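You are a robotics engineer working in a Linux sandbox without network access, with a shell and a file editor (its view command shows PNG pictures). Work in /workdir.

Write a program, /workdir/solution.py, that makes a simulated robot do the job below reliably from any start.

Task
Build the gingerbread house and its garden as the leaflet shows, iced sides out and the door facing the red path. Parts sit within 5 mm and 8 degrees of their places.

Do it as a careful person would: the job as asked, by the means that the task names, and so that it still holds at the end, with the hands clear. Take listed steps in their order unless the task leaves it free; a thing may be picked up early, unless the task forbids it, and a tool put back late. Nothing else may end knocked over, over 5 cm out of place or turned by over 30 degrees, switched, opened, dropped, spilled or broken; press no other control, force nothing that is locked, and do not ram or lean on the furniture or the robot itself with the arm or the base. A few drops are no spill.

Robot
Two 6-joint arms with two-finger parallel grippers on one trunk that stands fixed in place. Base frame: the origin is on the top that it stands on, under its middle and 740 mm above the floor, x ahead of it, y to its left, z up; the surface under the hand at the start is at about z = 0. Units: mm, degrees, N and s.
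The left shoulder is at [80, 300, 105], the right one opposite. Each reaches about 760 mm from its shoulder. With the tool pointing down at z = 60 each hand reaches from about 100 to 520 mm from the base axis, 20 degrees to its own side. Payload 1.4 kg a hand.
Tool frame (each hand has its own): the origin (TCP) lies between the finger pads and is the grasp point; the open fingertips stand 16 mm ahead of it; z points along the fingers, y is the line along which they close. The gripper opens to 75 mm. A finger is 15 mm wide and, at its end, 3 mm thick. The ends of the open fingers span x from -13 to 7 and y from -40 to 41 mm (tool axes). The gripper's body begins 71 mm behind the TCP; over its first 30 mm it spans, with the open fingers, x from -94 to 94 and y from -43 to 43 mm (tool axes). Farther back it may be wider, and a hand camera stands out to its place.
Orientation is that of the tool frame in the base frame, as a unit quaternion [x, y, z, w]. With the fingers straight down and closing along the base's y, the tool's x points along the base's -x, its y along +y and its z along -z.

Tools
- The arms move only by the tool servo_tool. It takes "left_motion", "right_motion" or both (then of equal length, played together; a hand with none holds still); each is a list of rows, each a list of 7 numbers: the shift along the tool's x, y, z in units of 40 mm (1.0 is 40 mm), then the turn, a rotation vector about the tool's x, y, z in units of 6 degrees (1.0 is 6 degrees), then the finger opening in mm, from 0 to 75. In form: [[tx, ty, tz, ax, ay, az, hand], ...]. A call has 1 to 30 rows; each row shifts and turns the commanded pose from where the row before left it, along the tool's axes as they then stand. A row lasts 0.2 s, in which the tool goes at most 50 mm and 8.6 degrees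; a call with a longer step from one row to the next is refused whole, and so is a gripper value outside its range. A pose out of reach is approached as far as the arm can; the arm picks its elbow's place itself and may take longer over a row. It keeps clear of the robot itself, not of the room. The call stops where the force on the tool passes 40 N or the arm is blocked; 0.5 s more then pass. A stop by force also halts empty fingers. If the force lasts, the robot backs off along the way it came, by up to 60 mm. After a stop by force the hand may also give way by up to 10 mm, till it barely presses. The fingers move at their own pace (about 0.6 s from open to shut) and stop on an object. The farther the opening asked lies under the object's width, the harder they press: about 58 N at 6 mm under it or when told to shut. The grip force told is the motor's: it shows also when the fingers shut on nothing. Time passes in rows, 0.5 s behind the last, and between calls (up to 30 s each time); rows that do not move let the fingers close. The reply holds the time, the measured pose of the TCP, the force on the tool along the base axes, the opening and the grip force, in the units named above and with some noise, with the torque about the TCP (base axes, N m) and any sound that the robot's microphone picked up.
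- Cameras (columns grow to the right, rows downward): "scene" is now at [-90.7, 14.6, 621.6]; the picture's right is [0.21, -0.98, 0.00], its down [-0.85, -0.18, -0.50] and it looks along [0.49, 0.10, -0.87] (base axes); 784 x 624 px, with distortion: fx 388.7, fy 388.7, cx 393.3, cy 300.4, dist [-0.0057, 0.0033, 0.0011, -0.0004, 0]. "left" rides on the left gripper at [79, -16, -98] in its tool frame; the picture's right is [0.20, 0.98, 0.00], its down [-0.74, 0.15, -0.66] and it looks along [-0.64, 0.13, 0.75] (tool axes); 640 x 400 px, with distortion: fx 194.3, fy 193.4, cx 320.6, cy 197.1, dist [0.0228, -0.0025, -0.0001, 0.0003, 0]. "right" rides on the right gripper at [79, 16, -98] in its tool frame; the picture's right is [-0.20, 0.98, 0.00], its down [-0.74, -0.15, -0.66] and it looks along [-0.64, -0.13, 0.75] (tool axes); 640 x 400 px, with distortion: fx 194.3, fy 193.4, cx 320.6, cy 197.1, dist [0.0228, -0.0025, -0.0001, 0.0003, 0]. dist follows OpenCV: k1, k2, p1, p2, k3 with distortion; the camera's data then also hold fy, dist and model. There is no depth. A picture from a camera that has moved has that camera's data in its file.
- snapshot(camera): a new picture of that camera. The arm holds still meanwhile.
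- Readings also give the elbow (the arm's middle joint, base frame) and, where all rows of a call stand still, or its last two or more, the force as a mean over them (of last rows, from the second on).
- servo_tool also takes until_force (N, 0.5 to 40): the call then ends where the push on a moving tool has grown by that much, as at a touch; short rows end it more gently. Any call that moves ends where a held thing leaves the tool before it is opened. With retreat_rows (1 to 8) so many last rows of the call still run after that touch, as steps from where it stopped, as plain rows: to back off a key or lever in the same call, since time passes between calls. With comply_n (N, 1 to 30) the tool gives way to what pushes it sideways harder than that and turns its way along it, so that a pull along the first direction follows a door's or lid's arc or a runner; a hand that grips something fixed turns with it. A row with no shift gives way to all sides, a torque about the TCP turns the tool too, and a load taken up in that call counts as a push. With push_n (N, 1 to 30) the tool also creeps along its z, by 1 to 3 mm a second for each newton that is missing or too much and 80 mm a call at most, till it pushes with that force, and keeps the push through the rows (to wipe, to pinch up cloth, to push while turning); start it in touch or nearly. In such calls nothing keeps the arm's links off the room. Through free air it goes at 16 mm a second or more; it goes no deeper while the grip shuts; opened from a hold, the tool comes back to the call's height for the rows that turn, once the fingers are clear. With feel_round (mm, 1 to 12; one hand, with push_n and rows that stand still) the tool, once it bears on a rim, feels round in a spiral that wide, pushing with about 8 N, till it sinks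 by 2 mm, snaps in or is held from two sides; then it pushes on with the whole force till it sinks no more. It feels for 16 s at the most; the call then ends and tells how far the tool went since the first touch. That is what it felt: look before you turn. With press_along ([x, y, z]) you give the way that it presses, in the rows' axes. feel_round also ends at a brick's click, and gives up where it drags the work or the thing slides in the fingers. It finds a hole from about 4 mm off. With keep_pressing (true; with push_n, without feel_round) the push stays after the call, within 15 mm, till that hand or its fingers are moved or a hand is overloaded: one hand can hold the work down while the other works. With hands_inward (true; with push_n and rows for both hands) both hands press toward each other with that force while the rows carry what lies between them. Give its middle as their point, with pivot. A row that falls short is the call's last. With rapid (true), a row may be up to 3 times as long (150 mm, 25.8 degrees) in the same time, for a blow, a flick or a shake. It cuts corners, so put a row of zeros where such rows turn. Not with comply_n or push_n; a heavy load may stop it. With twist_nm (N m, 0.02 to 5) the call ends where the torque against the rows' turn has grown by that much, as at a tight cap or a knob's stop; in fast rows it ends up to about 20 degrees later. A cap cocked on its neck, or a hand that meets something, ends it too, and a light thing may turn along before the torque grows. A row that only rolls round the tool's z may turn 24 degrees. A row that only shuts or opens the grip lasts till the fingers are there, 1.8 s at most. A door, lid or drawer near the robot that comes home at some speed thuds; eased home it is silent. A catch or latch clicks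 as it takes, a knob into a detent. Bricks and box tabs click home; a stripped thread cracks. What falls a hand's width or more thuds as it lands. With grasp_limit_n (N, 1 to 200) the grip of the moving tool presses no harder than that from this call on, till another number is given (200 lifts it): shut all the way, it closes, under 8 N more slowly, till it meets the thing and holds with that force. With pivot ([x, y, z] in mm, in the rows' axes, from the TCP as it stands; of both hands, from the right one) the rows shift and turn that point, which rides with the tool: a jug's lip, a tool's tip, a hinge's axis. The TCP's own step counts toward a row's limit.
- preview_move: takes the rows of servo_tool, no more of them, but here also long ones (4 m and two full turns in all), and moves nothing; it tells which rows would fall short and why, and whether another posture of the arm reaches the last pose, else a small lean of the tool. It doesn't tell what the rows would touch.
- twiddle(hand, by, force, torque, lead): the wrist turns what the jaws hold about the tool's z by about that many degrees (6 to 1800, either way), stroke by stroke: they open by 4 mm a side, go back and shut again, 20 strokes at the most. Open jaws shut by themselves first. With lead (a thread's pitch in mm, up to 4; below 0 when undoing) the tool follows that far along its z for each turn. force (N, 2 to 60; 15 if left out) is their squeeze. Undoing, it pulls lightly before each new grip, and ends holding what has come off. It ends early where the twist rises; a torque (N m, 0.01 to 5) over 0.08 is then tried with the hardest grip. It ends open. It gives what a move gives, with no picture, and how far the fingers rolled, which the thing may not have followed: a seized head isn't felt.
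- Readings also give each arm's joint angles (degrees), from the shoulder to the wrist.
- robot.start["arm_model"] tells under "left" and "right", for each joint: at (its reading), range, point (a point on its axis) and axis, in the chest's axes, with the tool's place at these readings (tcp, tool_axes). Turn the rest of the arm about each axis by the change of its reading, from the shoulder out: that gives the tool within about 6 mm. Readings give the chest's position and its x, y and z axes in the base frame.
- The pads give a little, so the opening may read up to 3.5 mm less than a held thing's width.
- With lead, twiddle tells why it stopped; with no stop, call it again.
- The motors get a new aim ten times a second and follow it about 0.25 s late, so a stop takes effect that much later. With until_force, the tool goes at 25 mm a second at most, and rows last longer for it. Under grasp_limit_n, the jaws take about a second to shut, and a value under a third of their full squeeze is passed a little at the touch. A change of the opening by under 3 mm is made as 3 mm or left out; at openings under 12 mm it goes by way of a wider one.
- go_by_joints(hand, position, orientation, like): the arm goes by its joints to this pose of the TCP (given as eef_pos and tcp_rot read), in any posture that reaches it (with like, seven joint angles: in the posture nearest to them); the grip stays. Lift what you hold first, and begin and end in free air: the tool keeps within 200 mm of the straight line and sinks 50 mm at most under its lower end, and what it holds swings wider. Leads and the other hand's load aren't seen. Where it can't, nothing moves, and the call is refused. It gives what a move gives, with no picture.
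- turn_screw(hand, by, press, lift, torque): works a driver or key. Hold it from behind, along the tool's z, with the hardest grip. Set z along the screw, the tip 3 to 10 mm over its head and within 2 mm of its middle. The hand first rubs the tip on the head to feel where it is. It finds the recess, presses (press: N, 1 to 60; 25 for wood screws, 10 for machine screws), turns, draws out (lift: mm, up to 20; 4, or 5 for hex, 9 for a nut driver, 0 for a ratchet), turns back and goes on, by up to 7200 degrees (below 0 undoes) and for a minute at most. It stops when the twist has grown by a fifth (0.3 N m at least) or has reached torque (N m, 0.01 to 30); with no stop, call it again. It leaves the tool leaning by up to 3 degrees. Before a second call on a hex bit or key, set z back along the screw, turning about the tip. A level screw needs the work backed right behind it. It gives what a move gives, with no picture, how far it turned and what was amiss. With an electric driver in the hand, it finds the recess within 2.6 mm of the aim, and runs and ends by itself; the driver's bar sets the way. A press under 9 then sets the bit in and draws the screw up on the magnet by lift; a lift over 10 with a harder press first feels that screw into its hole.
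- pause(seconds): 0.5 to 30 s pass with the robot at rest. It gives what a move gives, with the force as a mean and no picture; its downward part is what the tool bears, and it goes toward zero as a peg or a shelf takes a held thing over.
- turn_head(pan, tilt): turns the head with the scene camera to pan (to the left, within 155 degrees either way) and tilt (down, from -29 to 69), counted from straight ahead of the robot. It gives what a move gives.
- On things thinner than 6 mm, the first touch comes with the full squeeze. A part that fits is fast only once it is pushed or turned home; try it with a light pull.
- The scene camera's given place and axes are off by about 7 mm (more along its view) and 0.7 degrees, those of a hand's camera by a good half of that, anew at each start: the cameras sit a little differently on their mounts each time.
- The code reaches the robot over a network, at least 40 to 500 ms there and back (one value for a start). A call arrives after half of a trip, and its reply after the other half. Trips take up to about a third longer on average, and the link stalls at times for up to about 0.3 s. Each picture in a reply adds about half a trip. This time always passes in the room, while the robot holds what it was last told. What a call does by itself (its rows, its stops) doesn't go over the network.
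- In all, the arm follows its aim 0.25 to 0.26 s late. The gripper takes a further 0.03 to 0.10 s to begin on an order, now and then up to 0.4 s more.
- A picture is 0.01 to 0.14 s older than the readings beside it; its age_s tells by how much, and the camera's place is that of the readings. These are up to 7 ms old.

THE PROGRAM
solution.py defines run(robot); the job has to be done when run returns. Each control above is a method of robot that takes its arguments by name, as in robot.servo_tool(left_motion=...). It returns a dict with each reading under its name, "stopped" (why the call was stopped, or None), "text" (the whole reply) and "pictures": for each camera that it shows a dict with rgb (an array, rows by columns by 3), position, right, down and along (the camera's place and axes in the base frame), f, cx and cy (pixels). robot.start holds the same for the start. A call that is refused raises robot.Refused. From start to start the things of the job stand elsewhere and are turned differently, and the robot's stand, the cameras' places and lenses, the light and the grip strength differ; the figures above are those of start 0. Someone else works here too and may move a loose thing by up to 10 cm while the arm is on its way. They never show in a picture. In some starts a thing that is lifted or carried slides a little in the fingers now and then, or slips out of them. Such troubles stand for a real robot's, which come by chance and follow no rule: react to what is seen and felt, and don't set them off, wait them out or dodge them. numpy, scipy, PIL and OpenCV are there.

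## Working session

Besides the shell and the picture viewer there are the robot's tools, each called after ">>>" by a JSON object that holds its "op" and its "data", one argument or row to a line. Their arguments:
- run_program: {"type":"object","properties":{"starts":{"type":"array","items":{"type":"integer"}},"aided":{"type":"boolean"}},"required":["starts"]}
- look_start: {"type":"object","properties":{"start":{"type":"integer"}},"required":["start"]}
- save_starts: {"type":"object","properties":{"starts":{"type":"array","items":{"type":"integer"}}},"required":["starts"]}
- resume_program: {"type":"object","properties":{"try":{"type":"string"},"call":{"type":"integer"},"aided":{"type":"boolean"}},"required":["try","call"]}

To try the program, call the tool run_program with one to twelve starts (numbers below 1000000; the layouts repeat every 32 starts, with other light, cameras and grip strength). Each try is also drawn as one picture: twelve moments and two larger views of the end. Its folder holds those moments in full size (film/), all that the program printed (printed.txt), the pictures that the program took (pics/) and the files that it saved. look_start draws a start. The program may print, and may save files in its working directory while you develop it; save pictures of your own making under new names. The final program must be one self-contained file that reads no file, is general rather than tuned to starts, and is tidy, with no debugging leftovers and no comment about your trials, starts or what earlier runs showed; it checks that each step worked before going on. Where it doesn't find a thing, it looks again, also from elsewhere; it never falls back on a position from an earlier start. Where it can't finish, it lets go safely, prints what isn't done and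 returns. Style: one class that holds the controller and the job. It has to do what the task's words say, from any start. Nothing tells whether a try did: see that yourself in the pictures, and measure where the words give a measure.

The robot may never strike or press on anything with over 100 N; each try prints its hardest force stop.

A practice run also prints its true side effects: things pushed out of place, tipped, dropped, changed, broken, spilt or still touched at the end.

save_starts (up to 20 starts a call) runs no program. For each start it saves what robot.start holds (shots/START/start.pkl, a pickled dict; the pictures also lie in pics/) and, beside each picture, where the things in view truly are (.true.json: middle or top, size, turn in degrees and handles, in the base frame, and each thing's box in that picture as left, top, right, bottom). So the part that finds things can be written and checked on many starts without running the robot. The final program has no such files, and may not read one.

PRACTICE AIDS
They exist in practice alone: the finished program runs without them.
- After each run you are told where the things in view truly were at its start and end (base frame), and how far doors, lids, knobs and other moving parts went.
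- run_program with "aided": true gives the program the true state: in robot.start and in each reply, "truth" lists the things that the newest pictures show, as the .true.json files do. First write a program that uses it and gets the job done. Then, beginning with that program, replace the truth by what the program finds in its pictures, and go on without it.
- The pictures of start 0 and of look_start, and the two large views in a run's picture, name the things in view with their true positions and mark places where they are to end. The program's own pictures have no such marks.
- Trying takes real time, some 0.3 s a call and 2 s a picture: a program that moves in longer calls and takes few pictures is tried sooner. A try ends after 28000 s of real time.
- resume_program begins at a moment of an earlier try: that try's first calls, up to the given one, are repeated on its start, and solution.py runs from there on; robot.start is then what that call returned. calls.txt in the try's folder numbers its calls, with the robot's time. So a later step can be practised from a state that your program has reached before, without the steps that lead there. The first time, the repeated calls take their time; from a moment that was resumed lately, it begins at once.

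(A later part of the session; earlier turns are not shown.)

```bash
cd /workdir; cat src/5_*.py; cat src/7_*.py
```

```text
# ---------------------------------------------------------------- the controller and the job

# An arm's errors, per joint: offset, sag per N m, change over the range, play; then the twist of its foot.
JOINT_PLAY = np.array([0.16, 0.07, 0.07, 0.12, 0.2, 0.15])
ARM_SPREAD = np.diag(np.r_[np.r_[[1, 1, 1.2, 2.8, 1.8, 3.3], [0.01, 0.08, 0.15, 0.6, 1.5, 2], [0.3] * 6, JOINT_PLAY] ** 2,
                           np.diag(spread(1.5, 0.2))])
USUAL_ERRORS = np.r_[np.zeros(6), [0, 0.05, 0.08, 0.25, 0.5, 0], np.zeros(18)]
JOINT_MIDDLE = np.array([0.0, 25, 75, 60, 0, 0])
FIT_FLOOR = spread(0.12, 0.15)
ON_TABLE = spread((1, 1, 0.02), (0.01, 0.01, 0.4))
IN_SLOT = spread((0.8, 0.7, 0.3), (1.5, 0.4, 0.9))
IN_JAWS = spread((1, 0.1, 1), (0.2, 1.6, 0.2))
ASTRAY = spread(3, 5)
SEEN_WELL = 0.52
SIZE_DOUBT = {"board": 0.0005, "jaws": 0.0, "lollipop": 0.025, "gumdrop": 0.025, "stick": 0.015}
PAD_GIVE = 0.8
ROW_UNITS = np.r_[[40.0] * 3, [6 * DEGREE] * 3]
DITHER = np.array([0.95, 1.8, -2.2, 1.7, 1.5, 1.3])
NUDGES = [(0, 0), (0, 0), (0, 0), (2, 0), (-2, 0), (0, 1.6), (0, -1.6), (4, 0), (-4, 0)]
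ROOMY, SNUG = 16.0, 8.0  # by how much the jaws open wider than the part
HOVER, LEAST_ROOM, LEAST_GAP = 20.0, 1.8, -1.5
PARK = np.array([50.0, -20, 100, 70, 0, 0])


class Trouble(Exception):
    """A step did not work out as it should."""


class Hemmed(Trouble):
    """An arm has no clear way to its goal, and has not moved."""


class Builder:
    def __init__(self, robot):
        self.robot = robot
        self.random = np.random.default_rng(0)
        self.covariance = np.zeros((0, 0))
        self.frames, self.things, self.parts, self.arms = [], [], [], {}
        for hand, side in SIDES.items():
            joints = read_joints(hand, robot.start)
            arm = self.add_frame(hand, None, ARM_SPREAD, side=side, errors=USUAL_ERRORS.copy(), joints=joints,
                                 command=joints, opening=75.0, width=75.0, held=None, span=None, parked=False, trust=0.0,
                                 way_back=None)
            arm.camera = self.add_frame(hand, arm, spread((3, 3.5, 4.5), 0.45), CAMERA_MOUNTS[hand], white=None)
            arm.jaws = self.add_frame("jaws", arm, spread(0.25, 0.4), slack=None)
            self.arms[hand] = arm
        self.head = self.add_frame("head", None, spread(1e-3, 1e-3))
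        self.scene = self.add_frame("scene", self.head, spread((5, 5, 9), 0.7), white=None)
        self.board = self.add_thing("board", slack=9 * ON_TABLE)
        self.trays = {name: self.add_thing("tray", slack=9 * ON_TABLE) for name in STOCK}
        self.tops = [self.board, *self.trays.values()]
        self.seats = leaflet_seats(self.board)
        self.surroundings, self.gaze, self.slots = [], None, []
        for name, tray in self.trays.items():
            for form, pose in STOCK[name]:
                part = self.add_part(form)
                part.station, part.slack = station(tray, pose, TAB, form=form, part=part), 4 * IN_SLOT
                self.slots.append(part.station)
                self.reset(part, tray, pose, 2 * IN_SLOT)
        for form in LOOSE:
            self.add_part(form)

    # ------------------------------------------------------------ what is where

    def add_frame(self, name, parent, covariance, pose=np.eye(4), errors=None, **more):
        """Adds an arm, a camera or a thing to the filter; its error is a twist in its own frame."""
        start = len(self.covariance)
        frame = Record(name=name, parent=parent, pose=pose, errors=errors, at=slice(start, start + len(covariance)), **more)
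        self.covariance = np.pad(self.covariance, (0, len(covariance)))
        self.frames.append(frame)
        self.loosen(frame, covariance)
        return frame

    def add_thing(self, form, slack):
        """Slack is how far the thing may have slid when it is not quite where it was."""
        thing = self.add_frame(form, None, slack, shape=SHAPES[form], slack=slack, found=False)
        self.things.append(thing)
        return thing

    def add_part(self, form):
        part = self.add_thing(form, slack=ASTRAY)
        vars(part).update(kind=KINDS[form], station=None, looks=0, setbacks=0, berth=0.0, ghost=False, spare=ROOMY)
        self.parts.append(part)
        return part

    def loosen(self, frame, covariance):
        self.covariance[frame.at, frame.at] += covariance

    def reset(self, frame, parent, pose, covariance):
        """Forgets a thing's pose and takes this one, relative to the parent."""
        frame.parent, frame.pose = parent, pose
        self.covariance[frame.at] = self.covariance[:, frame.at] = 0
        self.loosen(frame, covariance)

    def remap(self, frame, mapping):
        self.covariance[frame.at] = mapping @ self.covariance
        self.covariance[:, frame.at] = self.covariance @ mapping.T

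    def attach(self, frame, parent, turn=np.eye(4)):
        """Lets a thing move with another parent from now on; a turn of its symmetry may rename its axes."""
        world = self.where(frame) @ turn
        self.remap(frame, adjoint(inverse(world)) @ (self.twists(frame) - self.twists(parent)))
        frame.parent, frame.pose = parent, inverse(self.where(parent)) @ world

    def error_basis(self, arm, joints):
        terms = (np.ones(6), gravity_torques(arm.side, joints), (joints - JOINT_MIDDLE) / 50, np.ones(6))
        return np.hstack([np.diag(term) for term in terms])

    def joint_error(self, arm, joints):
        return self.error_basis(arm, joints) @ arm.errors[:24]

    def arm_pose(self, arm, joints):
        return from_twist(arm.errors[24:]) @ tool_pose(arm.side, joints + self.joint_error(arm, joints))

    def aim(self, arm, pose):
        """The joint readings at which the tool truly has this pose."""
        joints = solve_joints(arm.side, inverse(from_twist(arm.errors[24:])) @ pose)
        return joints - self.joint_error(arm, joints - self.joint_error(arm, joints))

    def where(self, frame):
        if frame is None:
            return np.eye(4)
        if frame.errors is None:
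            return self.where(frame.parent) @ frame.pose
        return self.arm_pose(frame, frame.joints)

    def twists(self, frame):
        """How each of the filter's errors moves the frame, as twists in the base frame."""
        if frame is None:
            return np.zeros((6, len(self.covariance)))
        matrix = self.twists(frame.parent)
        if frame.errors is None:
            matrix[:, frame.at] = adjoint(self.where(frame))
        else:
            by_joint = joint_twists(frame.side, frame.joints) @ self.error_basis(frame, frame.joints)
            matrix[:, frame.at] = np.hstack([by_joint, np.eye(6)])
        return matrix

    def relative_errors(self, frame, reference):
        """How each of the filter's errors moves the frame against the reference, in the frame's axes."""
        return adjoint(inverse(self.where(frame))) @ (self.twists(frame) - self.twists(reference))

    def doubt(self, frame, reference):
        mapping = self.relative_errors(frame, reference)
        return mapping @ self.covariance @ mapping.T + 1e-12 * np.eye(6)

    def correct(self, frame, reference, twist, information):
        """Takes in that the frame is best estimated as off by this twist, with that much new information."""
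        shared = self.covariance @ self.relative_errors(frame, reference).T
        prior = self.doubt(frame, reference)
        change = shared @ np.linalg.solve(prior, twist)
        self.covariance -= shared @ np.linalg.solve(np.eye(6) + information @ prior, information) @ shared.T
        self.covariance = (self.covariance + self.covariance.T) / 2
        for other in self.frames:
            if other.errors is None:
                other.pose = other.pose @ from_twist(change[other.at])
            else:
                other.errors = other.errors + change[other.at]

    def constrain(self, frame, reference, slopes, errors, deviation):
        """Takes in that these errors, which change with the frame's twist by the slopes, are about zero."""
        information = slopes.T @ slopes / deviation ** 2
        total = np.linalg.inv(self.doubt(frame, reference)) + information
        self.correct(frame, reference, np.linalg.solve(total, -slopes.T @ errors / deviation ** 2), information)

    def track_arm(self, arm, joints):
        """Takes new joint readings; the play of the joints is known less the farther they have moved."""
        kept = np.exp(-np.abs(joints - arm.joints).max() / 12)
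        play = slice(arm.at.start + 18, arm.at.start + 24)
        self.covariance[play] *= kept
        self.covariance[:, play] *= kept
        self.covariance[play, play] += np.diag((1 - kept ** 2) * JOINT_PLAY ** 2)
        arm.errors[18:24] *= kept
        arm.joints = joints

    def known(self):
        return [thing for thing in self.things if thing.found]

    def middle(self, thing):
        return apply(self.where(thing), (thing.shape.low + thing.shape.high) / 2)[0]

    def ground(self, points):
        """The height of the table, board or tray under each point."""
        heights = np.zeros(points.shape[:-1])
        for top in self.tops:
            pose = self.where(top)
            over = (np.abs(apply(inverse(pose), points)[..., :2]) < top.shape.high[:2]).all(-1)
            heights[over] = pose[2, 3]
        return heights

    # ------------------------------------------------------------ seeing

    def take_view(self, camera):
        picture = self.robot.snapshot(camera=camera.name)["pictures"][camera.name]
        view = make_view(picture, camera)
        if camera is self.scene:
            self.head.pose = picture_pose(picture)
        else:
            arm = camera.parent
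            self.track_arm(arm, solve_joints(arm.side, picture_pose(picture) @ inverse(CAMERA_MOUNTS[arm.name])))
            arm.jaws.shape = jaw_shape(arm.width)
            self.observe(view, arm.jaws)
        return view

    def arm_balls(self, arm):
        hand = carried(self.where(arm), hand_balls(arm.side, arm.width))
        return np.vstack([hand, link_balls(arm.side, arm.joints)])

    def obstruction(self, view, thing):
        """A test for which points (base frame) are hidden by the robot or by things other than this one."""
        eye = self.where(view.camera)[:3, 3]
        balls = np.vstack([POLE_BALLS] + [self.arm_balls(arm) for arm in self.arms.values() if arm.jaws is not thing])
        balls = balls[length(balls[:, :3] - eye) > balls[:, 3] + 45]
        others = [(other.shape, inverse(self.where(other))) for other in self.known() if other is not thing]

        def hidden(points):
            blocked = behind_balls(eye, points, balls)
            for form, local in others:
                blocked |= blocks_sight(form, (local @ np.r_[eye, 1])[:3], apply(local, points), -0.3)
            return blocked | (points[:, 2] < -2)
        return hidden

    def edges_in_sight(self, view, thing):
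        """A function from the thing's pose in the camera's frame to those of its edge samples that show. A held
        thing is narrower along the jaws' way."""
        camera, hidden, form = self.where(view.camera), self.obstruction(view, thing), thing.shape
        for arm in self.arms.values():
            if arm.held is thing:
                squeeze = np.diag([1, min(1, (arm.width + PAD_GIVE) / arm.span), 1, 1])
                form = shape((form.solids, form.edges), frame=inverse(thing.pose) @ squeeze @ thing.pose)

        def visible(pose):
            edges = facing_edges(view, pose, form.edges, 400)
            edges = edges[~blocks_sight(form, inverse(pose)[:3, 3], edges["point"], 0.6)]
            return edges[~hidden(apply(camera @ pose, edges["point"]))]
        return visible

    def fit(self, view, thing, slack=0.0):
        """Fits the thing's edges to the picture, within what is known of its pose; changes nothing."""
        root = np.linalg.cholesky(self.doubt(thing, view.camera) + slack)
        pose = inverse(self.where(view.camera)) @ self.where(thing)
        strains = [SIZE_DOUBT.get(thing.name.split()[-1], 0.005) * np.eye(3)]
        if any(arm.held is thing for arm in self.arms.values()):
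            strains.append(0.015 * np.outer(thing.pose[1, :3], thing.pose[1, :3]))
        if thing.name == "roof" and pose[2, 3] < 150:
            view = halved(view)
        result = fit_edges(view, pose, root, self.edges_in_sight(view, thing), np.array(strains), self.random)
        if result:
            result.slack = slack
        return result

    def accept(self, view, thing, result):
        self.loosen(thing, result.slack)
        information = result.information @ np.linalg.inv(np.eye(6) + FIT_FLOOR @ result.information)
        self.correct(thing, view.camera, result.twist, information)
        if thing is self.board and view.camera.white is None:
            snow = np.c_[self.random.uniform(-100, 100, (400, 2)), np.zeros(400)]
            snow = apply(inverse(self.where(view.camera)) @ self.where(thing), snow)
            colours = sample(view.image, project(view, snow[in_picture(view, snow)])[None])[0]
            view.camera.white = np.median(colours[colours[:, 2] >= np.percentile(colours[:, 2], 70)], 0)

    def observe(self, view, thing):
        """Updates the thing from the picture. True if it was seen, False if it is missing, None if out of sight."""
        result = self.fit(view, thing)
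        if result is None:
            return None
        slid = thing.slack is not None and self.fit(view, thing, thing.slack)
        if slid and slid.evidence > result.evidence + 3 + 0.04 * len(result.edges):
            result = slid
        if result.quality > SEEN_WELL:
            self.accept(view, thing, result)
        return bool(result.quality > SEEN_WELL)

    def look(self, camera, *things):
        """Takes a picture and updates the things from it in turn; tells what was seen of the last."""
        view = self.take_view(camera)
        return [self.observe(view, thing) for thing in things if thing and thing.found][-1]

    # ------------------------------------------------------------ moving

    def read(self, reply):
        for hand, arm in self.arms.items():
            self.track_arm(arm, read_joints(hand, reply))
            arm.width = reply[hand + "_gripper_width"]

    def rows(self, arm, path):
        poses = tool_pose(arm.side, np.vstack([arm.command, path]))
        steps = [to_twist(step) / ROW_UNITS for step in inverse(poses[:-1]) @ poses[1:]]
        return {arm.name + "_motion": [[*map(float, step), float(arm.opening)] for step in steps]}

    def permitted(self, arm, path):
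        """Whether the robot can follow the path without meeting itself."""
        picks = np.linspace(0, len(path) - 1, min(len(path), 30)).round().astype(int)
        return "would meet" not in self.robot.preview_move(**self.rows(arm, path[picks]))["text"]

    def play(self, arm, path, **options):
        """Commands the joint angles of the path, one row each."""
        arm.parked = False
        for start in range(0, len(path), 30):
            piece = path[start:start + 30]
            reply = self.robot.servo_tool(**self.rows(arm, piece), **options)
            self.read(reply)
            arm.command = piece[-1]
            stop = reply["stopped"] or ("out of reach" in reply["text"] and "a pose was out of reach")
            if stop:
                arm.command, arm.trust = arm.joints, 0.0
            if arm.held and arm.width < 2.5:
                self.lose(arm)
            if stop:
                raise Trouble(f"the {arm.name} arm stopped: {stop}")

    def shaken(self, path, strengths):
        """The path with a dither that frees the joints from their friction."""
        return path + np.outer(strengths * (-1.0) ** np.arange(len(path)), DITHER)

    def settle(self, arm, path, strengths, free=True):
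        """Plays the path, and lets the dither die away at its end so that the arm rests where it is told to be. In
        free air that also shows where the robot takes its command to be, which is otherwise only summed up."""
        rest = np.tile(path[-1], (8, 1))
        self.play(arm, self.shaken(np.vstack([path, rest]), np.r_[np.broadcast_to(strengths, len(path)), np.linspace(1, 0, 8)]))
        if free:
            arm.command = arm.command + (1 - arm.trust) * (arm.joints - arm.command)
            arm.trust = 0.6

    def glide(self, arm, pose, step=7.0, free=True):
        """Takes the tool along a straight line to the pose."""
        start = self.arm_pose(arm, arm.command)
        twist = to_twist(inverse(start) @ pose)
        count = int(max(length(twist[:3]) / step, length(twist[3:]) / (1.8 * DEGREE))) + 1
        path = np.array([self.aim(arm, start @ from_twist(share * twist)) for share in np.arange(1, count + 1) / count])
        if joint_room(path).min() < 1:
            raise Trouble(f"the {arm.name} arm cannot reach that far")
        self.settle(arm, path, 0.85, free)

    def obstacles(self, *ignored):
        held = [arm.held for arm in self.arms.values()]
        things = self.known() + [part for part in self.parts if part.ghost and not part.found]
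        things = [thing for thing in things if not any(thing is other for other in [*ignored, *held])]
        return self.surroundings + [(thing.shape, self.where(thing)) for thing in things]

    def clearance(self, balls, obstacles, robot=np.vstack([POLE_BALLS, BASE_BALLS]), most=45.0, table=True):
        """The least gap, up to a limit, between each set of balls and the table, the obstacles and the robot."""
        centres, radii = balls[..., :3].reshape(-1, 3), balls[..., 3].ravel()
        gaps = np.minimum(centres[:, 2] - radii, most) if table else np.full(len(radii), most)
        low, high = centres - (radii + most)[:, None], centres + (radii + most)[:, None]
        floor, roof = low.min(0), high.max(0)
        for form, pose in obstacles:
            hull = apply(pose, form.hull)
            if (hull.min(0) < roof).all() and (hull.max(0) > floor).all():
                near = np.flatnonzero(((low < hull.max(0)) & (high > hull.min(0))).all(1))
                gaps[near] = np.minimum(gaps[near], surface_distance(form, apply(inverse(pose), centres[near])) - radii[near])
        for *centre, radius in robot[((robot[:, :3] + robot[:, 3:] > floor) & (robot[:, :3] - robot[:, 3:] < roof)).all(1)]:
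            near = np.flatnonzero((low[:, 2] < centre[2] + radius) & (np.abs(centres[:, 1] - centre[1]) < radius + 2 * most))
            gaps[near] = np.minimum(gaps[near], length(centres[near] - centre) - radius - radii[near])
        return gaps.reshape(balls.shape[:-1]).min(-1)

    def self_gap(self, arm, joints, both=True):
        """The room between the hand's bounds and the robot, with or without its other arm, at each posture."""
        other = self.other(arm)
        robot = [link_balls(other.side, other.joints), carried(tool_pose(other.side, other.joints), HAND_BOUNDS)]
        robot = np.vstack([POLE_BALLS, BASE_BALLS, *robot * both])
        balls = np.concatenate([carried(tool_pose(arm.side, joints), HAND_BOUNDS), link_balls(arm.side, joints)[:, 4:]], 1)
        return np.minimum(self.clearance(balls, [], robot, table=False), fold_gap(arm.side, joints, HAND_BOUNDS))

    def arm_clearance(self, arm, joints, berth=0.0):
        """The room around the arm and what it holds at each of these joint readings; the robot itself is given
        a wider berth if asked."""
        own = self.self_gap(arm, joints) + 14 - berth
        joints = joints + self.joint_error(arm, joints.mean(0))
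        balls = hand_balls(arm.side, arm.width if arm.held else max(arm.width, arm.opening))
        if arm.held:
            hull = apply(arm.jaws.pose @ arm.held.pose, arm.held.shape.hull)
            balls = np.vstack([balls, np.c_[hull, np.zeros(len(hull))]])
        tools, folded = from_twist(arm.errors[24:]) @ tool_pose(arm.side, joints), fold_gap(arm.side, joints, balls)
        balls = np.concatenate([carried(tools, balls), link_balls(arm.side, joints)[:, 4:]], 1)
        other = self.other(arm)
        robot = [POLE_BALLS, BASE_BALLS, link_balls(other.side, other.joints), carried(self.where(other), HAND_BOUNDS)]
        return np.min([self.clearance(balls, self.obstacles(), np.vstack(robot)), 2 * folded, own], 0)

    def leg(self, arm, start, goal, ends, berth):
        """Closely spaced joint readings from start to goal, the room at each, and a cost that grows with tightness.
        Less room will do near the ends of the whole way, given as (tool position, room there)."""
        distance = length((goal - start) * JOINT_REACH)
        path = np.linspace(start, goal, int(distance / 14) + 2)
        gaps, tips = self.arm_clearance(arm, path, berth), tool_pose(arm.side, path)[:, :3, 3]
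        needed = np.min([np.minimum(min(0.6 * gap, gap - 2) + 0.04 * length(tips - tip), 14) for tip, gap in ends], 0)
        tightness = np.mean((np.maximum(30 - gaps, 0) / 8) ** 2)
        return Record(path=path, gaps=gaps, cost=30 + distance * (1 + tightness) if (gaps > needed).all() else np.inf)

    def raised(self, arm, joints):
        """Postures with the tool higher up."""
        pose = tool_pose(arm.side, joints)
        lifted = solve_joints(arm.side, shift(0, 0, np.array([25, 55, 90, 140])) @ pose)
        backed = solve_joints(arm.side, pose @ shift(0, 0, np.array([-35, -80])))
        leaned = joints + [(0, -s, e, p, 0, 0) for s, e, p in ((5, 1, 0), (10, 4, 2), (17, 7, 0), (28, 14, 0))]
        upright = [(joints[0] + pan, *fold, 0, joints[5]) for pan in (-20, 0, 20) for fold in ((-25, 85, 80), (5, 55, 80))]
        return np.vstack([lifted, backed, leaned, upright])

    def route(self, arm, goal, berth):
        """A clear way through joint space: the cheapest chain of legs over raised and random postures."""
        nodes = np.array([arm.command, goal])
        ends = list(zip(tool_pose(arm.side, nodes)[:, :3, 3], self.arm_clearance(arm, nodes, berth)))
        extra, legs = np.vstack([self.raised(arm, joints) for joints in nodes]), {}
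        for _ in range(5):
            extra = extra[joint_room(extra) > 2]
            if len(extra):
                nodes = np.vstack([nodes, extra[self.arm_clearance(arm, extra, berth) > min(ends[0][1], ends[1][1], 14) - 1]])
            guesses = cdist(nodes * JOINT_REACH, nodes * JOINT_REACH) + 30
            heights = tool_pose(arm.side, nodes)[:, 2, 3]
            doubts = 0.05 + np.exp(-(heights + heights[:, None]) / 160)
            for trial in range(70):
                costs = guesses * (1 + trial * doubts)
                for pair, leg in legs.items():
                    costs[pair] = leg.cost
                before, chain = dijkstra(costs, indices=0, return_predecessors=True)[1], [1]
                while chain[0] > 0:
                    chain.insert(0, before[chain[0]])
                if chain[0] < 0:
                    break
                untried = [pair for pair in zip(chain, chain[1:]) if pair not in legs]
                if not untried:
                    return [legs[pair] for pair in zip(chain, chain[1:])]
                for pair in untried:
                    legs[pair] = self.leg(arm, *nodes[list(pair)], ends, berth)
            extra = nodes[self.random.integers(len(nodes), size=30)]
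            extra = extra + self.random.normal((0, -6, 2, 0, 0, 0), 10, (30, 6)) * self.random.uniform(0.2, 1.3, (30, 1))
        raise Hemmed(f"no clear way for the {arm.name} arm")

    def paced(self, arm, legs):
        """Rows of joint readings and the room there; slow where there is little room, and toward the end."""
        rows = []
        for leg in legs:
            poses = tool_pose(arm.side, leg.path)
            steps = inverse(poses[:-1]) @ poses[1:]
            sweeps = Rotation.from_matrix(steps[:, :3, :3]).magnitude() / DEGREE
            gaps = np.minimum(leg.gaps[1:], leg.gaps[:-1])
            times = np.max([length(steps[:, :3, 3]) / np.clip(gaps, 8, 42), sweeps / np.clip(gaps / 4, 2.5, 7.5),
                            np.abs(np.diff(leg.path[:, :3], axis=0)).max(1) / 5], 0)
            if leg is legs[-1]:
                times *= 1 + 2 * np.exp(-np.cumsum(times[::-1])[::-1] / 0.8)
            clock = np.r_[0, np.cumsum(times + 1e-6)]
            ticks = np.linspace(0, clock[-1], int(clock[-1]) + 2)[1:]
            rows += list(np.transpose([np.interp(ticks, clock, column) for column in np.c_[leg.path, leg.gaps].T]))
        return np.array(rows)

    def travel(self, arm, goal, settle=False, beyond=()):
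        """Goes to the joint readings by a clear way, with dither where there is little room. The robot has to
        permit that way, and the postures beyond it."""
        for berth in (0, 15, 30):
            rows = self.paced(arm, self.route(arm, goal, berth))
            if self.permitted(arm, np.vstack([rows[:, :6], *beyond])):
                break
        else:
            raise Hemmed(f"the {arm.name} arm would meet the robot")
        strengths = np.r_[0.6 * (rows[:-1, 6] < 13), 0]
        arm.way_back = np.vstack([rows[-2::-1, :6], arm.command])
        if settle:
            self.settle(arm, rows[:, :6], strengths)
        else:
            self.play(arm, self.shaken(rows[:, :6], strengths))

    def park(self, arm):
        if not arm.parked:
            self.travel(arm, PARK * [arm.side, 1, 1, 1, 1, 1])
            arm.parked = True

    def make_room(self, arm):
        self.park(self.other(arm))
```

```bash
cd /workdir; cat src/6_*.py src/8_*.py
```

```text
    # ------------------------------------------------------------ finding things

    def scan(self, view, thing, guesses, covariance, least):
        """Tries the thing at each guessed pose, and takes the best fit if it has that much evidence."""
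        before, best = (thing.parent, thing.pose, self.covariance.copy()), None
        for guess in guesses:
            self.reset(thing, None, guess, covariance)
            result = self.fit(view, thing)
            if result and result.quality > SEEN_WELL and result.evidence > (best.evidence if best else least):
                best, best.guess = result, guess
        thing.parent, thing.pose, self.covariance = before
        if best:
            self.reset(thing, None, best.guess, covariance)
            self.accept(view, thing, best)
            thing.found = True
        return best is not None

    def locate(self, view, top, guesses, covariance):
        """Looks for the board or a tray with the parts that stand on it, unless it shows where it was."""
        bare, load = top.shape, [part for part in self.parts if part.parent is top]
        top.shape = group([(bare, np.eye(4))] + [(part.shape, part.pose) for part in load])
        for part in load:
            part.found = False
        still = top.found and self.fit(view, top, top.slack)
        if not top.found or still and still.quality < 0.45 and len(still.edges) > 100:
            self.scan(view, top, guesses, covariance, 45 if top is self.board else 30)
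        top.shape = bare
        for part in load:
            part.found = top.found

    def patches(self, view, part):
        """Places on the table, board or trays where the picture shows a patch of the part's tint and size."""
        camera, kind_ = self.where(view.camera), part.kind
        middles, areas = blobs(view, kind_.tint)
        middles, areas = middles[areas > 8], areas[areas > 8]
        if not len(areas):
            return []
        eye, rays = camera[:3, 3], sight_lines(view, middles) @ camera[:3, :3].T
        height = apply(kind_.rests[0], kind_.mark)[0, 2]
        depths = (height + BOARD_TOP - eye[2]) / np.minimum(rays[:, 2], -1e-3)
        ground = self.ground(eye + depths[:, None] * rays)
        depths = (height + ground - eye[2]) / np.minimum(rays[:, 2], -1e-3)
        spots = eye + depths[:, None] * rays
        misfit = np.abs(np.log(areas * (depths / view.focal[0]) ** 2 / length(rays) / kind_.patch))
        free = self.clearance(np.c_[spots, np.zeros(len(spots))][:, None], self.obstacles(part)) > 1
        good = (misfit < 1.1) & free & (spots[:, 0] > -30) & (spots[:, 0] < 740) & (np.abs(spots[:, 1]) < 900)
        good &= ~self.obstruction(view, part)(spots - height * UP + 3 * UP)
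        return [np.r_[spots[k, :2], ground[k]] for k in np.argsort(misfit) if good[k]][:4]

    def spot(self, view, part, nearby=False):
        """Looks for a part that lies loose anywhere in the picture, or only near where it is thought to be."""
        spots = [p for p in self.patches(view, part) if not nearby or length(p - self.middle(part)) < 60]
        guesses = [shift(*p) @ turn @ rest for p in spots for rest in part.kind.rests for turn in SPINS[::2]]
        seen = self.scan(view, part, guesses + [self.where(part)] * 3 * nearby, spread(5, 9), least=3)
        if seen:
            part.station, part.slack, part.looks = None, ASTRAY, 0
        return seen

    def viewpoints(self, arm, target, distances, count, elevation=40):
        """Joint readings, clear of everything, at which the hand's camera has the target ahead of the fingers."""
        def draw(low, high):
            return self.random.uniform(low, high, count)
        pan = np.degrees(np.arctan2(target[1] - 300 * arm.side, target[0] - 60))
        turns = spin("z", pan + draw(-25, 25)) @ spin("y", draw(-50, 0)) @ spin("x", draw(-30, 30)) @ spin("z", draw(-100, 100))
        cameras = turns @ POINT_DOWN @ arm.camera.pose
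        sights = unit(np.c_[draw(-0.4, 0.4), draw(-0.65, -0.2), np.ones(count)]) * draw(*distances)[:, None]
        cameras[:, :3, 3] = target - np.einsum("nij,nj->ni", cameras[:, :3, :3], sights)
        cameras = cameras[unit(cameras[:, :3, 3] - target)[:, 2] > np.sin(elevation * DEGREE)]
        joints = solve_joints(arm.side, cameras @ inverse(arm.camera.pose)) - self.joint_error(arm, arm.joints)
        joints = joints[joint_room(joints) > 8][:250]
        joints = joints[tool_pose(arm.side, joints)[:, 2, 3] > 75]
        return joints[self.arm_clearance(arm, joints) > 32] if len(joints) else joints

    def gain(self, arm, joints, thing):
        """How much a picture from these joint readings would tell about the thing."""
        now, arm.joints = arm.joints, joints
        view = Record(camera=arm.camera, **HAND_LENS)
        pose = inverse(self.where(arm.camera)) @ self.where(thing)
        edges, doubt = self.edges_in_sight(view, thing)(pose), self.doubt(thing, arm.camera)
        arm.joints = now
        _, normals, _, slopes = linearise(view, pose, edges)
        slopes = np.einsum("ni,nij->nj", normals, slopes) * min(1, 60 / (len(edges) + 1)) ** 0.5
        return np.linalg.slogdet(np.eye(6) + 3 * slopes.T @ slopes @ doubt)[1] + 2 * np.log(len(edges) + 1)

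    def face(self, arm, thing, nearest=130.0, elevation=35):
        """Moves the hand to where its camera learns most about the thing. False if it cannot get there."""
        if thing is not self.other(arm).held:
            self.make_room(arm)
        for widen in (1, 1.5, 2):
            choices = self.viewpoints(arm, self.middle(thing), np.array([1, 1.65]) * nearest * widen, 2000, elevation)[:24]
            if len(choices):
                merits = [self.gain(arm, q, thing) - np.abs(q - arm.joints).max() / 60 for q in choices]
                if self.reaches(arm, choices[np.argmax(merits)]):
                    return True
        return False

    def reaches(self, arm, viewpoint):
        try:
            self.travel(arm, viewpoint)
        except Hemmed:
            return False
        return True

    def other(self, arm):
        return self.arms["right" if arm.side > 0 else "left"]

    def nearer_arm(self, point):
        return self.arms["left" if point[1] > 0 else "right"]

    def rest_on_ground(self, part):
        """Takes in that a loose part touches the table, the board or a tray."""
        pose, points = self.where(part), part.shape.edges["point"]
        world = apply(pose, points)
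        grounds = self.ground(world + [[(7, 7, 0)], [(7, -7, 0)], [(-7, 7, 0)], [(-7, -7, 0)]])
        for heights, sign in ((world[:, 2] - grounds.min(0), -1), (world[:, 2] - grounds.max(0), 1)):
            lowest = np.argmin(heights)
            if -0.3 < sign * heights[lowest] < 8:
                slopes = np.r_[pose[2, :3], np.cross(points[lowest], pose[2, :3])]
                return self.constrain(part, None, slopes[None], heights[[lowest]], 0.5)

    def tell_ends(self, view, part, lead):
        """Turns a gumdrop end over end in the filter if the pictures speak for it; returns by how much they do."""
        fits = []
        for _ in range(2):
            fits.append(self.fit(view, part, ASTRAY / 9))
            self.attach(part, part.parent, END_OVER_END)
        lead += fits[0].evidence - fits[1].evidence if all(fits) else 0
        if lead < 0:
            self.attach(part, part.parent, END_OVER_END)
        return abs(lead)

    def inspect(self, part):
        """Learns a loose part's pose from close by, or finds that it is not there."""
        arm, misses = self.nearer_arm(self.middle(part)), 0
        lead = 0 if "gumdrop" in part.name else np.inf
        for _ in range(6):
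            if not self.face(arm, part, max(110, length(part.shape.high - part.shape.low) * 0.8)):
                break
            view = self.take_view(arm.camera)
            if part.looks and self.observe(view, part) or self.spot(view, part, nearby=True):
                part.looks += 1
                lead = lead if lead > 12 else self.tell_ends(view, part, lead)
            elif misses:
                part.found = False
                raise Trouble(f"the {part.name} is not where it was seen")
            else:
                misses = 1
            if part.looks >= 3 and lead > 5:
                break
        self.rest_on_ground(part)

    def search_views(self, near):
        """Pictures from the head, and then from both hands over the table, beginning near a point."""
        for arm in self.arms.values():
            self.park(arm)
        for y in sorted((-450, 0, 450), key=lambda y: abs(y - near[1])):
            yield self.overview(y)
        board = self.where(self.board)[1, 3] if self.board.found else 0
        targets = [np.array([x, board + y, 0]) for x in (150, 370, 590) for y in range(-560, 561, 224)]
        for target in sorted(targets, key=lambda p: length(p - near)) if self.surroundings else ():
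            arm = self.nearer_arm(target)
            self.make_room(arm)
            choices = self.viewpoints(arm, target, (230, 400), 3000)
            if len(choices):
                eyes = (tool_pose(arm.side, choices) @ arm.camera.pose)[:, :3, 3]
                if self.reaches(arm, choices[np.argmax(unit(eyes - target)[:, 2])]):
                    yield self.take_view(arm.camera)

    def search(self, parts):
        """Looks around till these parts are found."""
        for view in self.search_views(self.middle(parts[0])):
            if view.camera.white is not None and all([part.found or self.spot(view, part) for part in parts]):
                return
        raise Trouble("cannot find the " + ", ".join(part.name for part in parts if not part.found))

    def overview(self, y):
        """A picture from the head, turned to that side of the table."""
        if y != self.gaze:
            pan, tilt = np.degrees([np.arctan2(y, 420), np.arctan2(620, np.hypot(420, y))])
            self.read(self.robot.turn_head(pan=float(pan), tilt=float(tilt)))
            self.gaze = y
        return self.take_view(self.scene)

    def loose_parts(self):
        return [part for part in self.parts if part.parent is None]

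    def find_board_and_trays(self):
        for view in self.search_views(np.zeros(3)):
            guesses = [shift(335, y, BOARD_TOP) @ spin("z", yaw) for y in range(-360, 361, 60) for yaw in (-9, 9)]
            self.locate(view, self.board, guesses, spread((28, 25, 0.3), (0.1, 0.1, 6)))
            for name, side in (("tray", -1), ("rack", 1)) if self.board.found else ():
                guesses = [shift(x, self.where(self.board)[1, 3] + side * y, TRAY_TOP)
                           for x in (295, 330, 365) for y in range(250, 401, 30)]
                self.locate(view, self.trays[name], guesses, spread((15, 12, 0.3), (0.1, 0.1, 5)))
            if all(top.found for top in self.tops):
                return
        raise Trouble("cannot find the board and both trays")

    def review(self):
        """Checks from the head that nothing has been moved, and looks for what has."""
        view = self.overview(round(self.where(self.board)[1, 3] / 150) * 150)
        for top in self.tops:
            guesses = [shift(x, y, 0) @ self.where(top) @ spin("z", yaw)
                       for x in range(-90, 91, 45) for y in range(-90, 91, 45) for yaw in (-14, 0, 14)]
            self.locate(view, top, guesses, spread((18, 18, 0.3), (0.1, 0.1, 6)))
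        for part in self.loose_parts():
            part.found = part.found and not self.has_gone(view, part)
        for part in self.loose_parts():
            part.found or self.spot(view, part)

    def has_gone(self, view, part):
        """Whether a loose part's place is in plain sight, with no patch of its tint there."""
        centre = apply(self.where(part), part.kind.mark)
        around = centre + 14 * np.array([(1, 0, 0), (-1, 0, 0), (0, 1, 0), (0, -1, 0), (0, 0, 0)]) + 3 * UP
        local = apply(inverse(self.where(view.camera)), around)
        if self.obstruction(view, part)(around).any() or not in_picture(view, local).all():
            return False
        middles, areas = blobs(view, part.kind.tint)
        reach = (12 + part.kind.patch ** 0.5 / 4) * view.focal[0] / local[-1, 2]
        return not (length(middles[areas > 5] - project(view, local[-1])) < reach).any()

    def survey(self):
        """Finds everything, and learns the errors of arms and cameras from close views of the board and trays."""
        for arm in self.arms.values():
            self.glide(arm, shift(-15, 0, 45) @ self.where(arm) @ spin("y", -15))
        self.find_board_and_trays()
        self.surroundings = [(SHAPES[form], self.where(self.trays["tray"]) @ pose) for form, pose in SURROUNDINGS.items()]
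        for view in itertools.islice(self.search_views(np.zeros(3)), 3):
            for part in self.loose_parts():
                part.found or self.spot(view, part)
        for arm, name in zip(self.arms.values(), ("rack", "tray")):
            stock = [part for part in self.parts if part.parent is self.trays[name]]
            for thing in [self.board] * 4 + [stock[0], stock[3], stock[-1 if name == "rack" else 6]]:
                if self.face(arm, thing, 170):
                    self.look(arm.camera, *([thing] if thing is self.board else stock))

    # ------------------------------------------------------------ choosing grasps and stations

    def at_station(self, place, height=0.0):
        """A part's pose at the station, or that far along the way out of it."""
        offset = place.way * height + place.aside * max(0.0, height - place.depth - 2)
        for seat, point in place.anchors:
            moved = apply(seat.part.pose, np.array(point, float)) - apply(seat.pose, np.array(point, float))
            offset = offset + moved[0] * [1, 1, 0] / len(place.anchors)
        return self.where(place.parent) @ shift(*offset) @ place.pose

    def departure(self, part):
        """The station that a part is at, as it truly stands or lies there."""
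        origin, world = part.station or station(None, None), self.where(part)
        axes = world[:3, :3].T @ self.where(origin.parent)[:3, :3]
        level = np.degrees(np.arctan2(world[2, 1], world[2, 0])) if len(part.kind.turns) > 2 else 0
        return station(part, spin("z", level), origin.depth, axes @ origin.way, axes @ origin.aside)

    def withdrawn(self, arm, part, place, tools):
        """Where the open hand comes from and goes to, for these tool poses on the part at the station: with the
        fingertips clear of the part, and tilted between its jaws as far as the joints need it."""
        pose = self.at_station(place)
        way = self.where(place.parent)[:3, :3] @ place.way
        rise = (apply(pose, part.shape.hull) @ way).max() - tools[..., :3, 3] @ way + 28
        options = np.array([shift(*np.multiply.outer(way, rise)) @ tools @ spin("y", tilt) for tilt in (0, 12, -12, 25, -25)])
        rooms = np.minimum(self.room(arm, options), 9)
        return np.take_along_axis(options, rooms.argmax(0)[None, ..., None, None], 0)[0]

    def room(self, arm, tools):
        return joint_room(solve_joints(arm.side, tools) - self.joint_error(arm, JOINT_MIDDLE))

    def grasp_costs(self, arm, part, place, holds):
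        """How awkward each grasp (columns) is with the part in each of its turns (rows) at the station."""
        holds_at = part.kind.turns[:, None] @ np.array([grasp.pose for grasp in holds])
        tools = self.at_station(place) @ holds_at
        usable = (tools[..., 2, 2] < -0.3) & (np.abs(tools[..., 2, 1]) < (0.8 if place.depth else 0.35))
        usable[usable] = self.room(arm, tools[usable]) > LEAST_ROOM
        tools, widths = tools[usable], np.broadcast_to([grasp.width for grasp in holds], usable.shape)[usable]
        stages = np.array([tools, self.at_station(place, place.depth + HOVER) @ holds_at[usable],
                           self.withdrawn(arm, part, place, tools)])
        room = self.room(arm, stages).min(0)
        gaps = np.where(room > LEAST_ROOM, 8.0, LEAST_GAP)
        itself = [(part.shape, self.at_station(place))]
        for width, (stage, also) in itertools.product(np.unique(widths), zip(stages, (itself, [], []))):
            hand = hand_balls(arm.side, min(width + part.spare, 75))
            hand[:, 3] += 0.03 * length(hand[:, :3] - 16 * UP)
            chosen = (gaps > LEAST_GAP) & (widths == width)
            if chosen.any():
                joints = solve_joints(arm.side, stage[chosen])
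                balls = np.concatenate([carried(stage[chosen], hand), link_balls(arm.side, joints)[:, 7:]], 1)
                gaps[chosen] = np.min([gaps[chosen], (self.self_gap(arm, joints, False) + 2 - part.berth) / 3,
                                       self.clearance(balls, self.obstacles(part) + also, most=8.0)], 0)
        reach = length(tools[:, :2, 3] - [60, 300 * arm.side])
        awkward = 10 / np.maximum(gaps, 1) + 12 * np.maximum(1 - gaps, 0) + 14 / np.maximum(room - 1, 0.1)
        awkward += (reach / 520) ** 4 + 2 * (1 + tools[:, 2, 2])
        costs = np.full(usable.shape, np.inf)
        costs[usable] = np.where(gaps > LEAST_GAP, awkward, np.inf)
        return costs + [grasp.cost for grasp in holds]

    def resting_places(self, part, count, rests):
        """Free places on the table or a tray where the part can be laid down in one of these poses."""
        hull, board = part.shape.hull[::3], self.where(self.board)
        spots = np.c_[self.random.uniform(90, 420, 1500), self.random.uniform(-330, 480, 1500), np.zeros(1500)]
        spots[:, 2] = self.ground(spots)
        rests = np.array(rests)[self.random.integers(len(rests), size=1500)]
        poses = shift(*spots.T) @ spin("z", self.random.uniform(0, 360, 1500)) @ rests
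        points = apply(poses, hull)
        wider = points + 10 * unit((points - spots[:, None]) * [1, 1, 0])
        good = (self.ground(wider) == spots[:, 2:]).all(1) & (spots[:, 2] != board[2, 3])
        good &= spots[:, 1] < self.where(self.trays["rack"])[1, 3] + 130
        poses, points = poses[good], points[good]
        balls = np.concatenate([points, np.zeros(points.shape[:2] + (1,))], -1)
        gaps = self.clearance(balls, self.obstacles(part, *self.tops), table=False)
        chosen = np.flatnonzero(gaps > 14)[:count]
        return [station(None, poses[k], toll=6 + 60 / gaps[k] + 2 * (poses[k, 2, 3] > TRAY_TOP)) for k in chosen]

    def lodgings(self, part, seat):
        """Other empty seats and slots that the part can stand in for a while."""
        forms = LODGINGS.get(part.name, (part.name,))
        seats = [other for other in self.seats + self.slots if other is not seat and other.form in forms
                 and not other.part and all(carrier.part for carrier, _ in other.anchors)]
        turns = FLIPS if len(part.kind.turns) == 1 else FLIPS[:1]
        return [Record(**{**vars(other), "pose": other.pose @ turn, "toll": 9.0})
                for other in seats for turn in turns]

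    def plan(self, part, seat, direct=True):
        """The best next move for the part, with the jaws opened wide unless there is too little room for that."""
        plans = []
        for part.spare in (ROOMY, SNUG):
            plans.append(self.weigh_moves(part, seat, direct))
            if plans[-1].cost < 24:
                break
        best = min(plans, key=lambda plan: plan.cost + 4 * (plan.spare == SNUG))
        if not np.isfinite(best.cost):
            raise Trouble(f"no way to take the {part.name} to its place")
        part.spare = best.spare
        self.attach(part, part.parent, best.turn)
        return best

    def weigh_moves(self, part, seat, direct):
        """The arm, grasp and stations for the next move of the part toward its seat, with as few regrasps as will do.
        The stations come with the cost that is still to go from there."""
        holds, arms = part.kind.grasps, list(self.arms.values())

        def costs_at(place):
            return np.concatenate([self.grasp_costs(arm, part, place, holds) for arm in arms], 1)

        origin = self.departure(part)
        taking = costs_at(origin)
        taking += self.random.exponential(4 * part.setbacks + 1e-6, taking.shape)
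        places, costs = [seat], [costs_at(seat).min(0)]
        if not direct or (taking.min(0) + costs[0]).min() > 17:
            standing = part.name != "roof" and len(part.kind.turns) <= 2
            places += self.lodgings(part, seat) if standing else self.resting_places(part, 50, part.kind.rests)
            costs += [costs_at(place).min(0) for place in places[1:]]
        costs, to_go = np.array(costs), np.r_[0, np.full(len(places) - 1, np.inf)]
        for _ in range(3):
            holding = (costs + to_go[:, None]).min(0)
            to_go[1:] = (costs[1:] + holding).min(1) + [place.toll for place in places[1:]]
        if not direct:
            to_go = np.r_[np.inf, np.minimum(to_go[1:], 99)]
        totals = taking + (costs + to_go[:, None]).min(0)
        turn, choice = np.unravel_index(np.argmin(totals), totals.shape)
        order = np.argsort(np.minimum(costs[:, choice], 1e3) + to_go)[:8]
        return Record(arm=arms[choice // len(holds)], grasp=holds[choice % len(holds)], cost=totals.min(), spare=part.spare,
                      options=[(places[k], to_go[k]) for k in order], turn=origin.pose @ part.kind.turns[turn])
```

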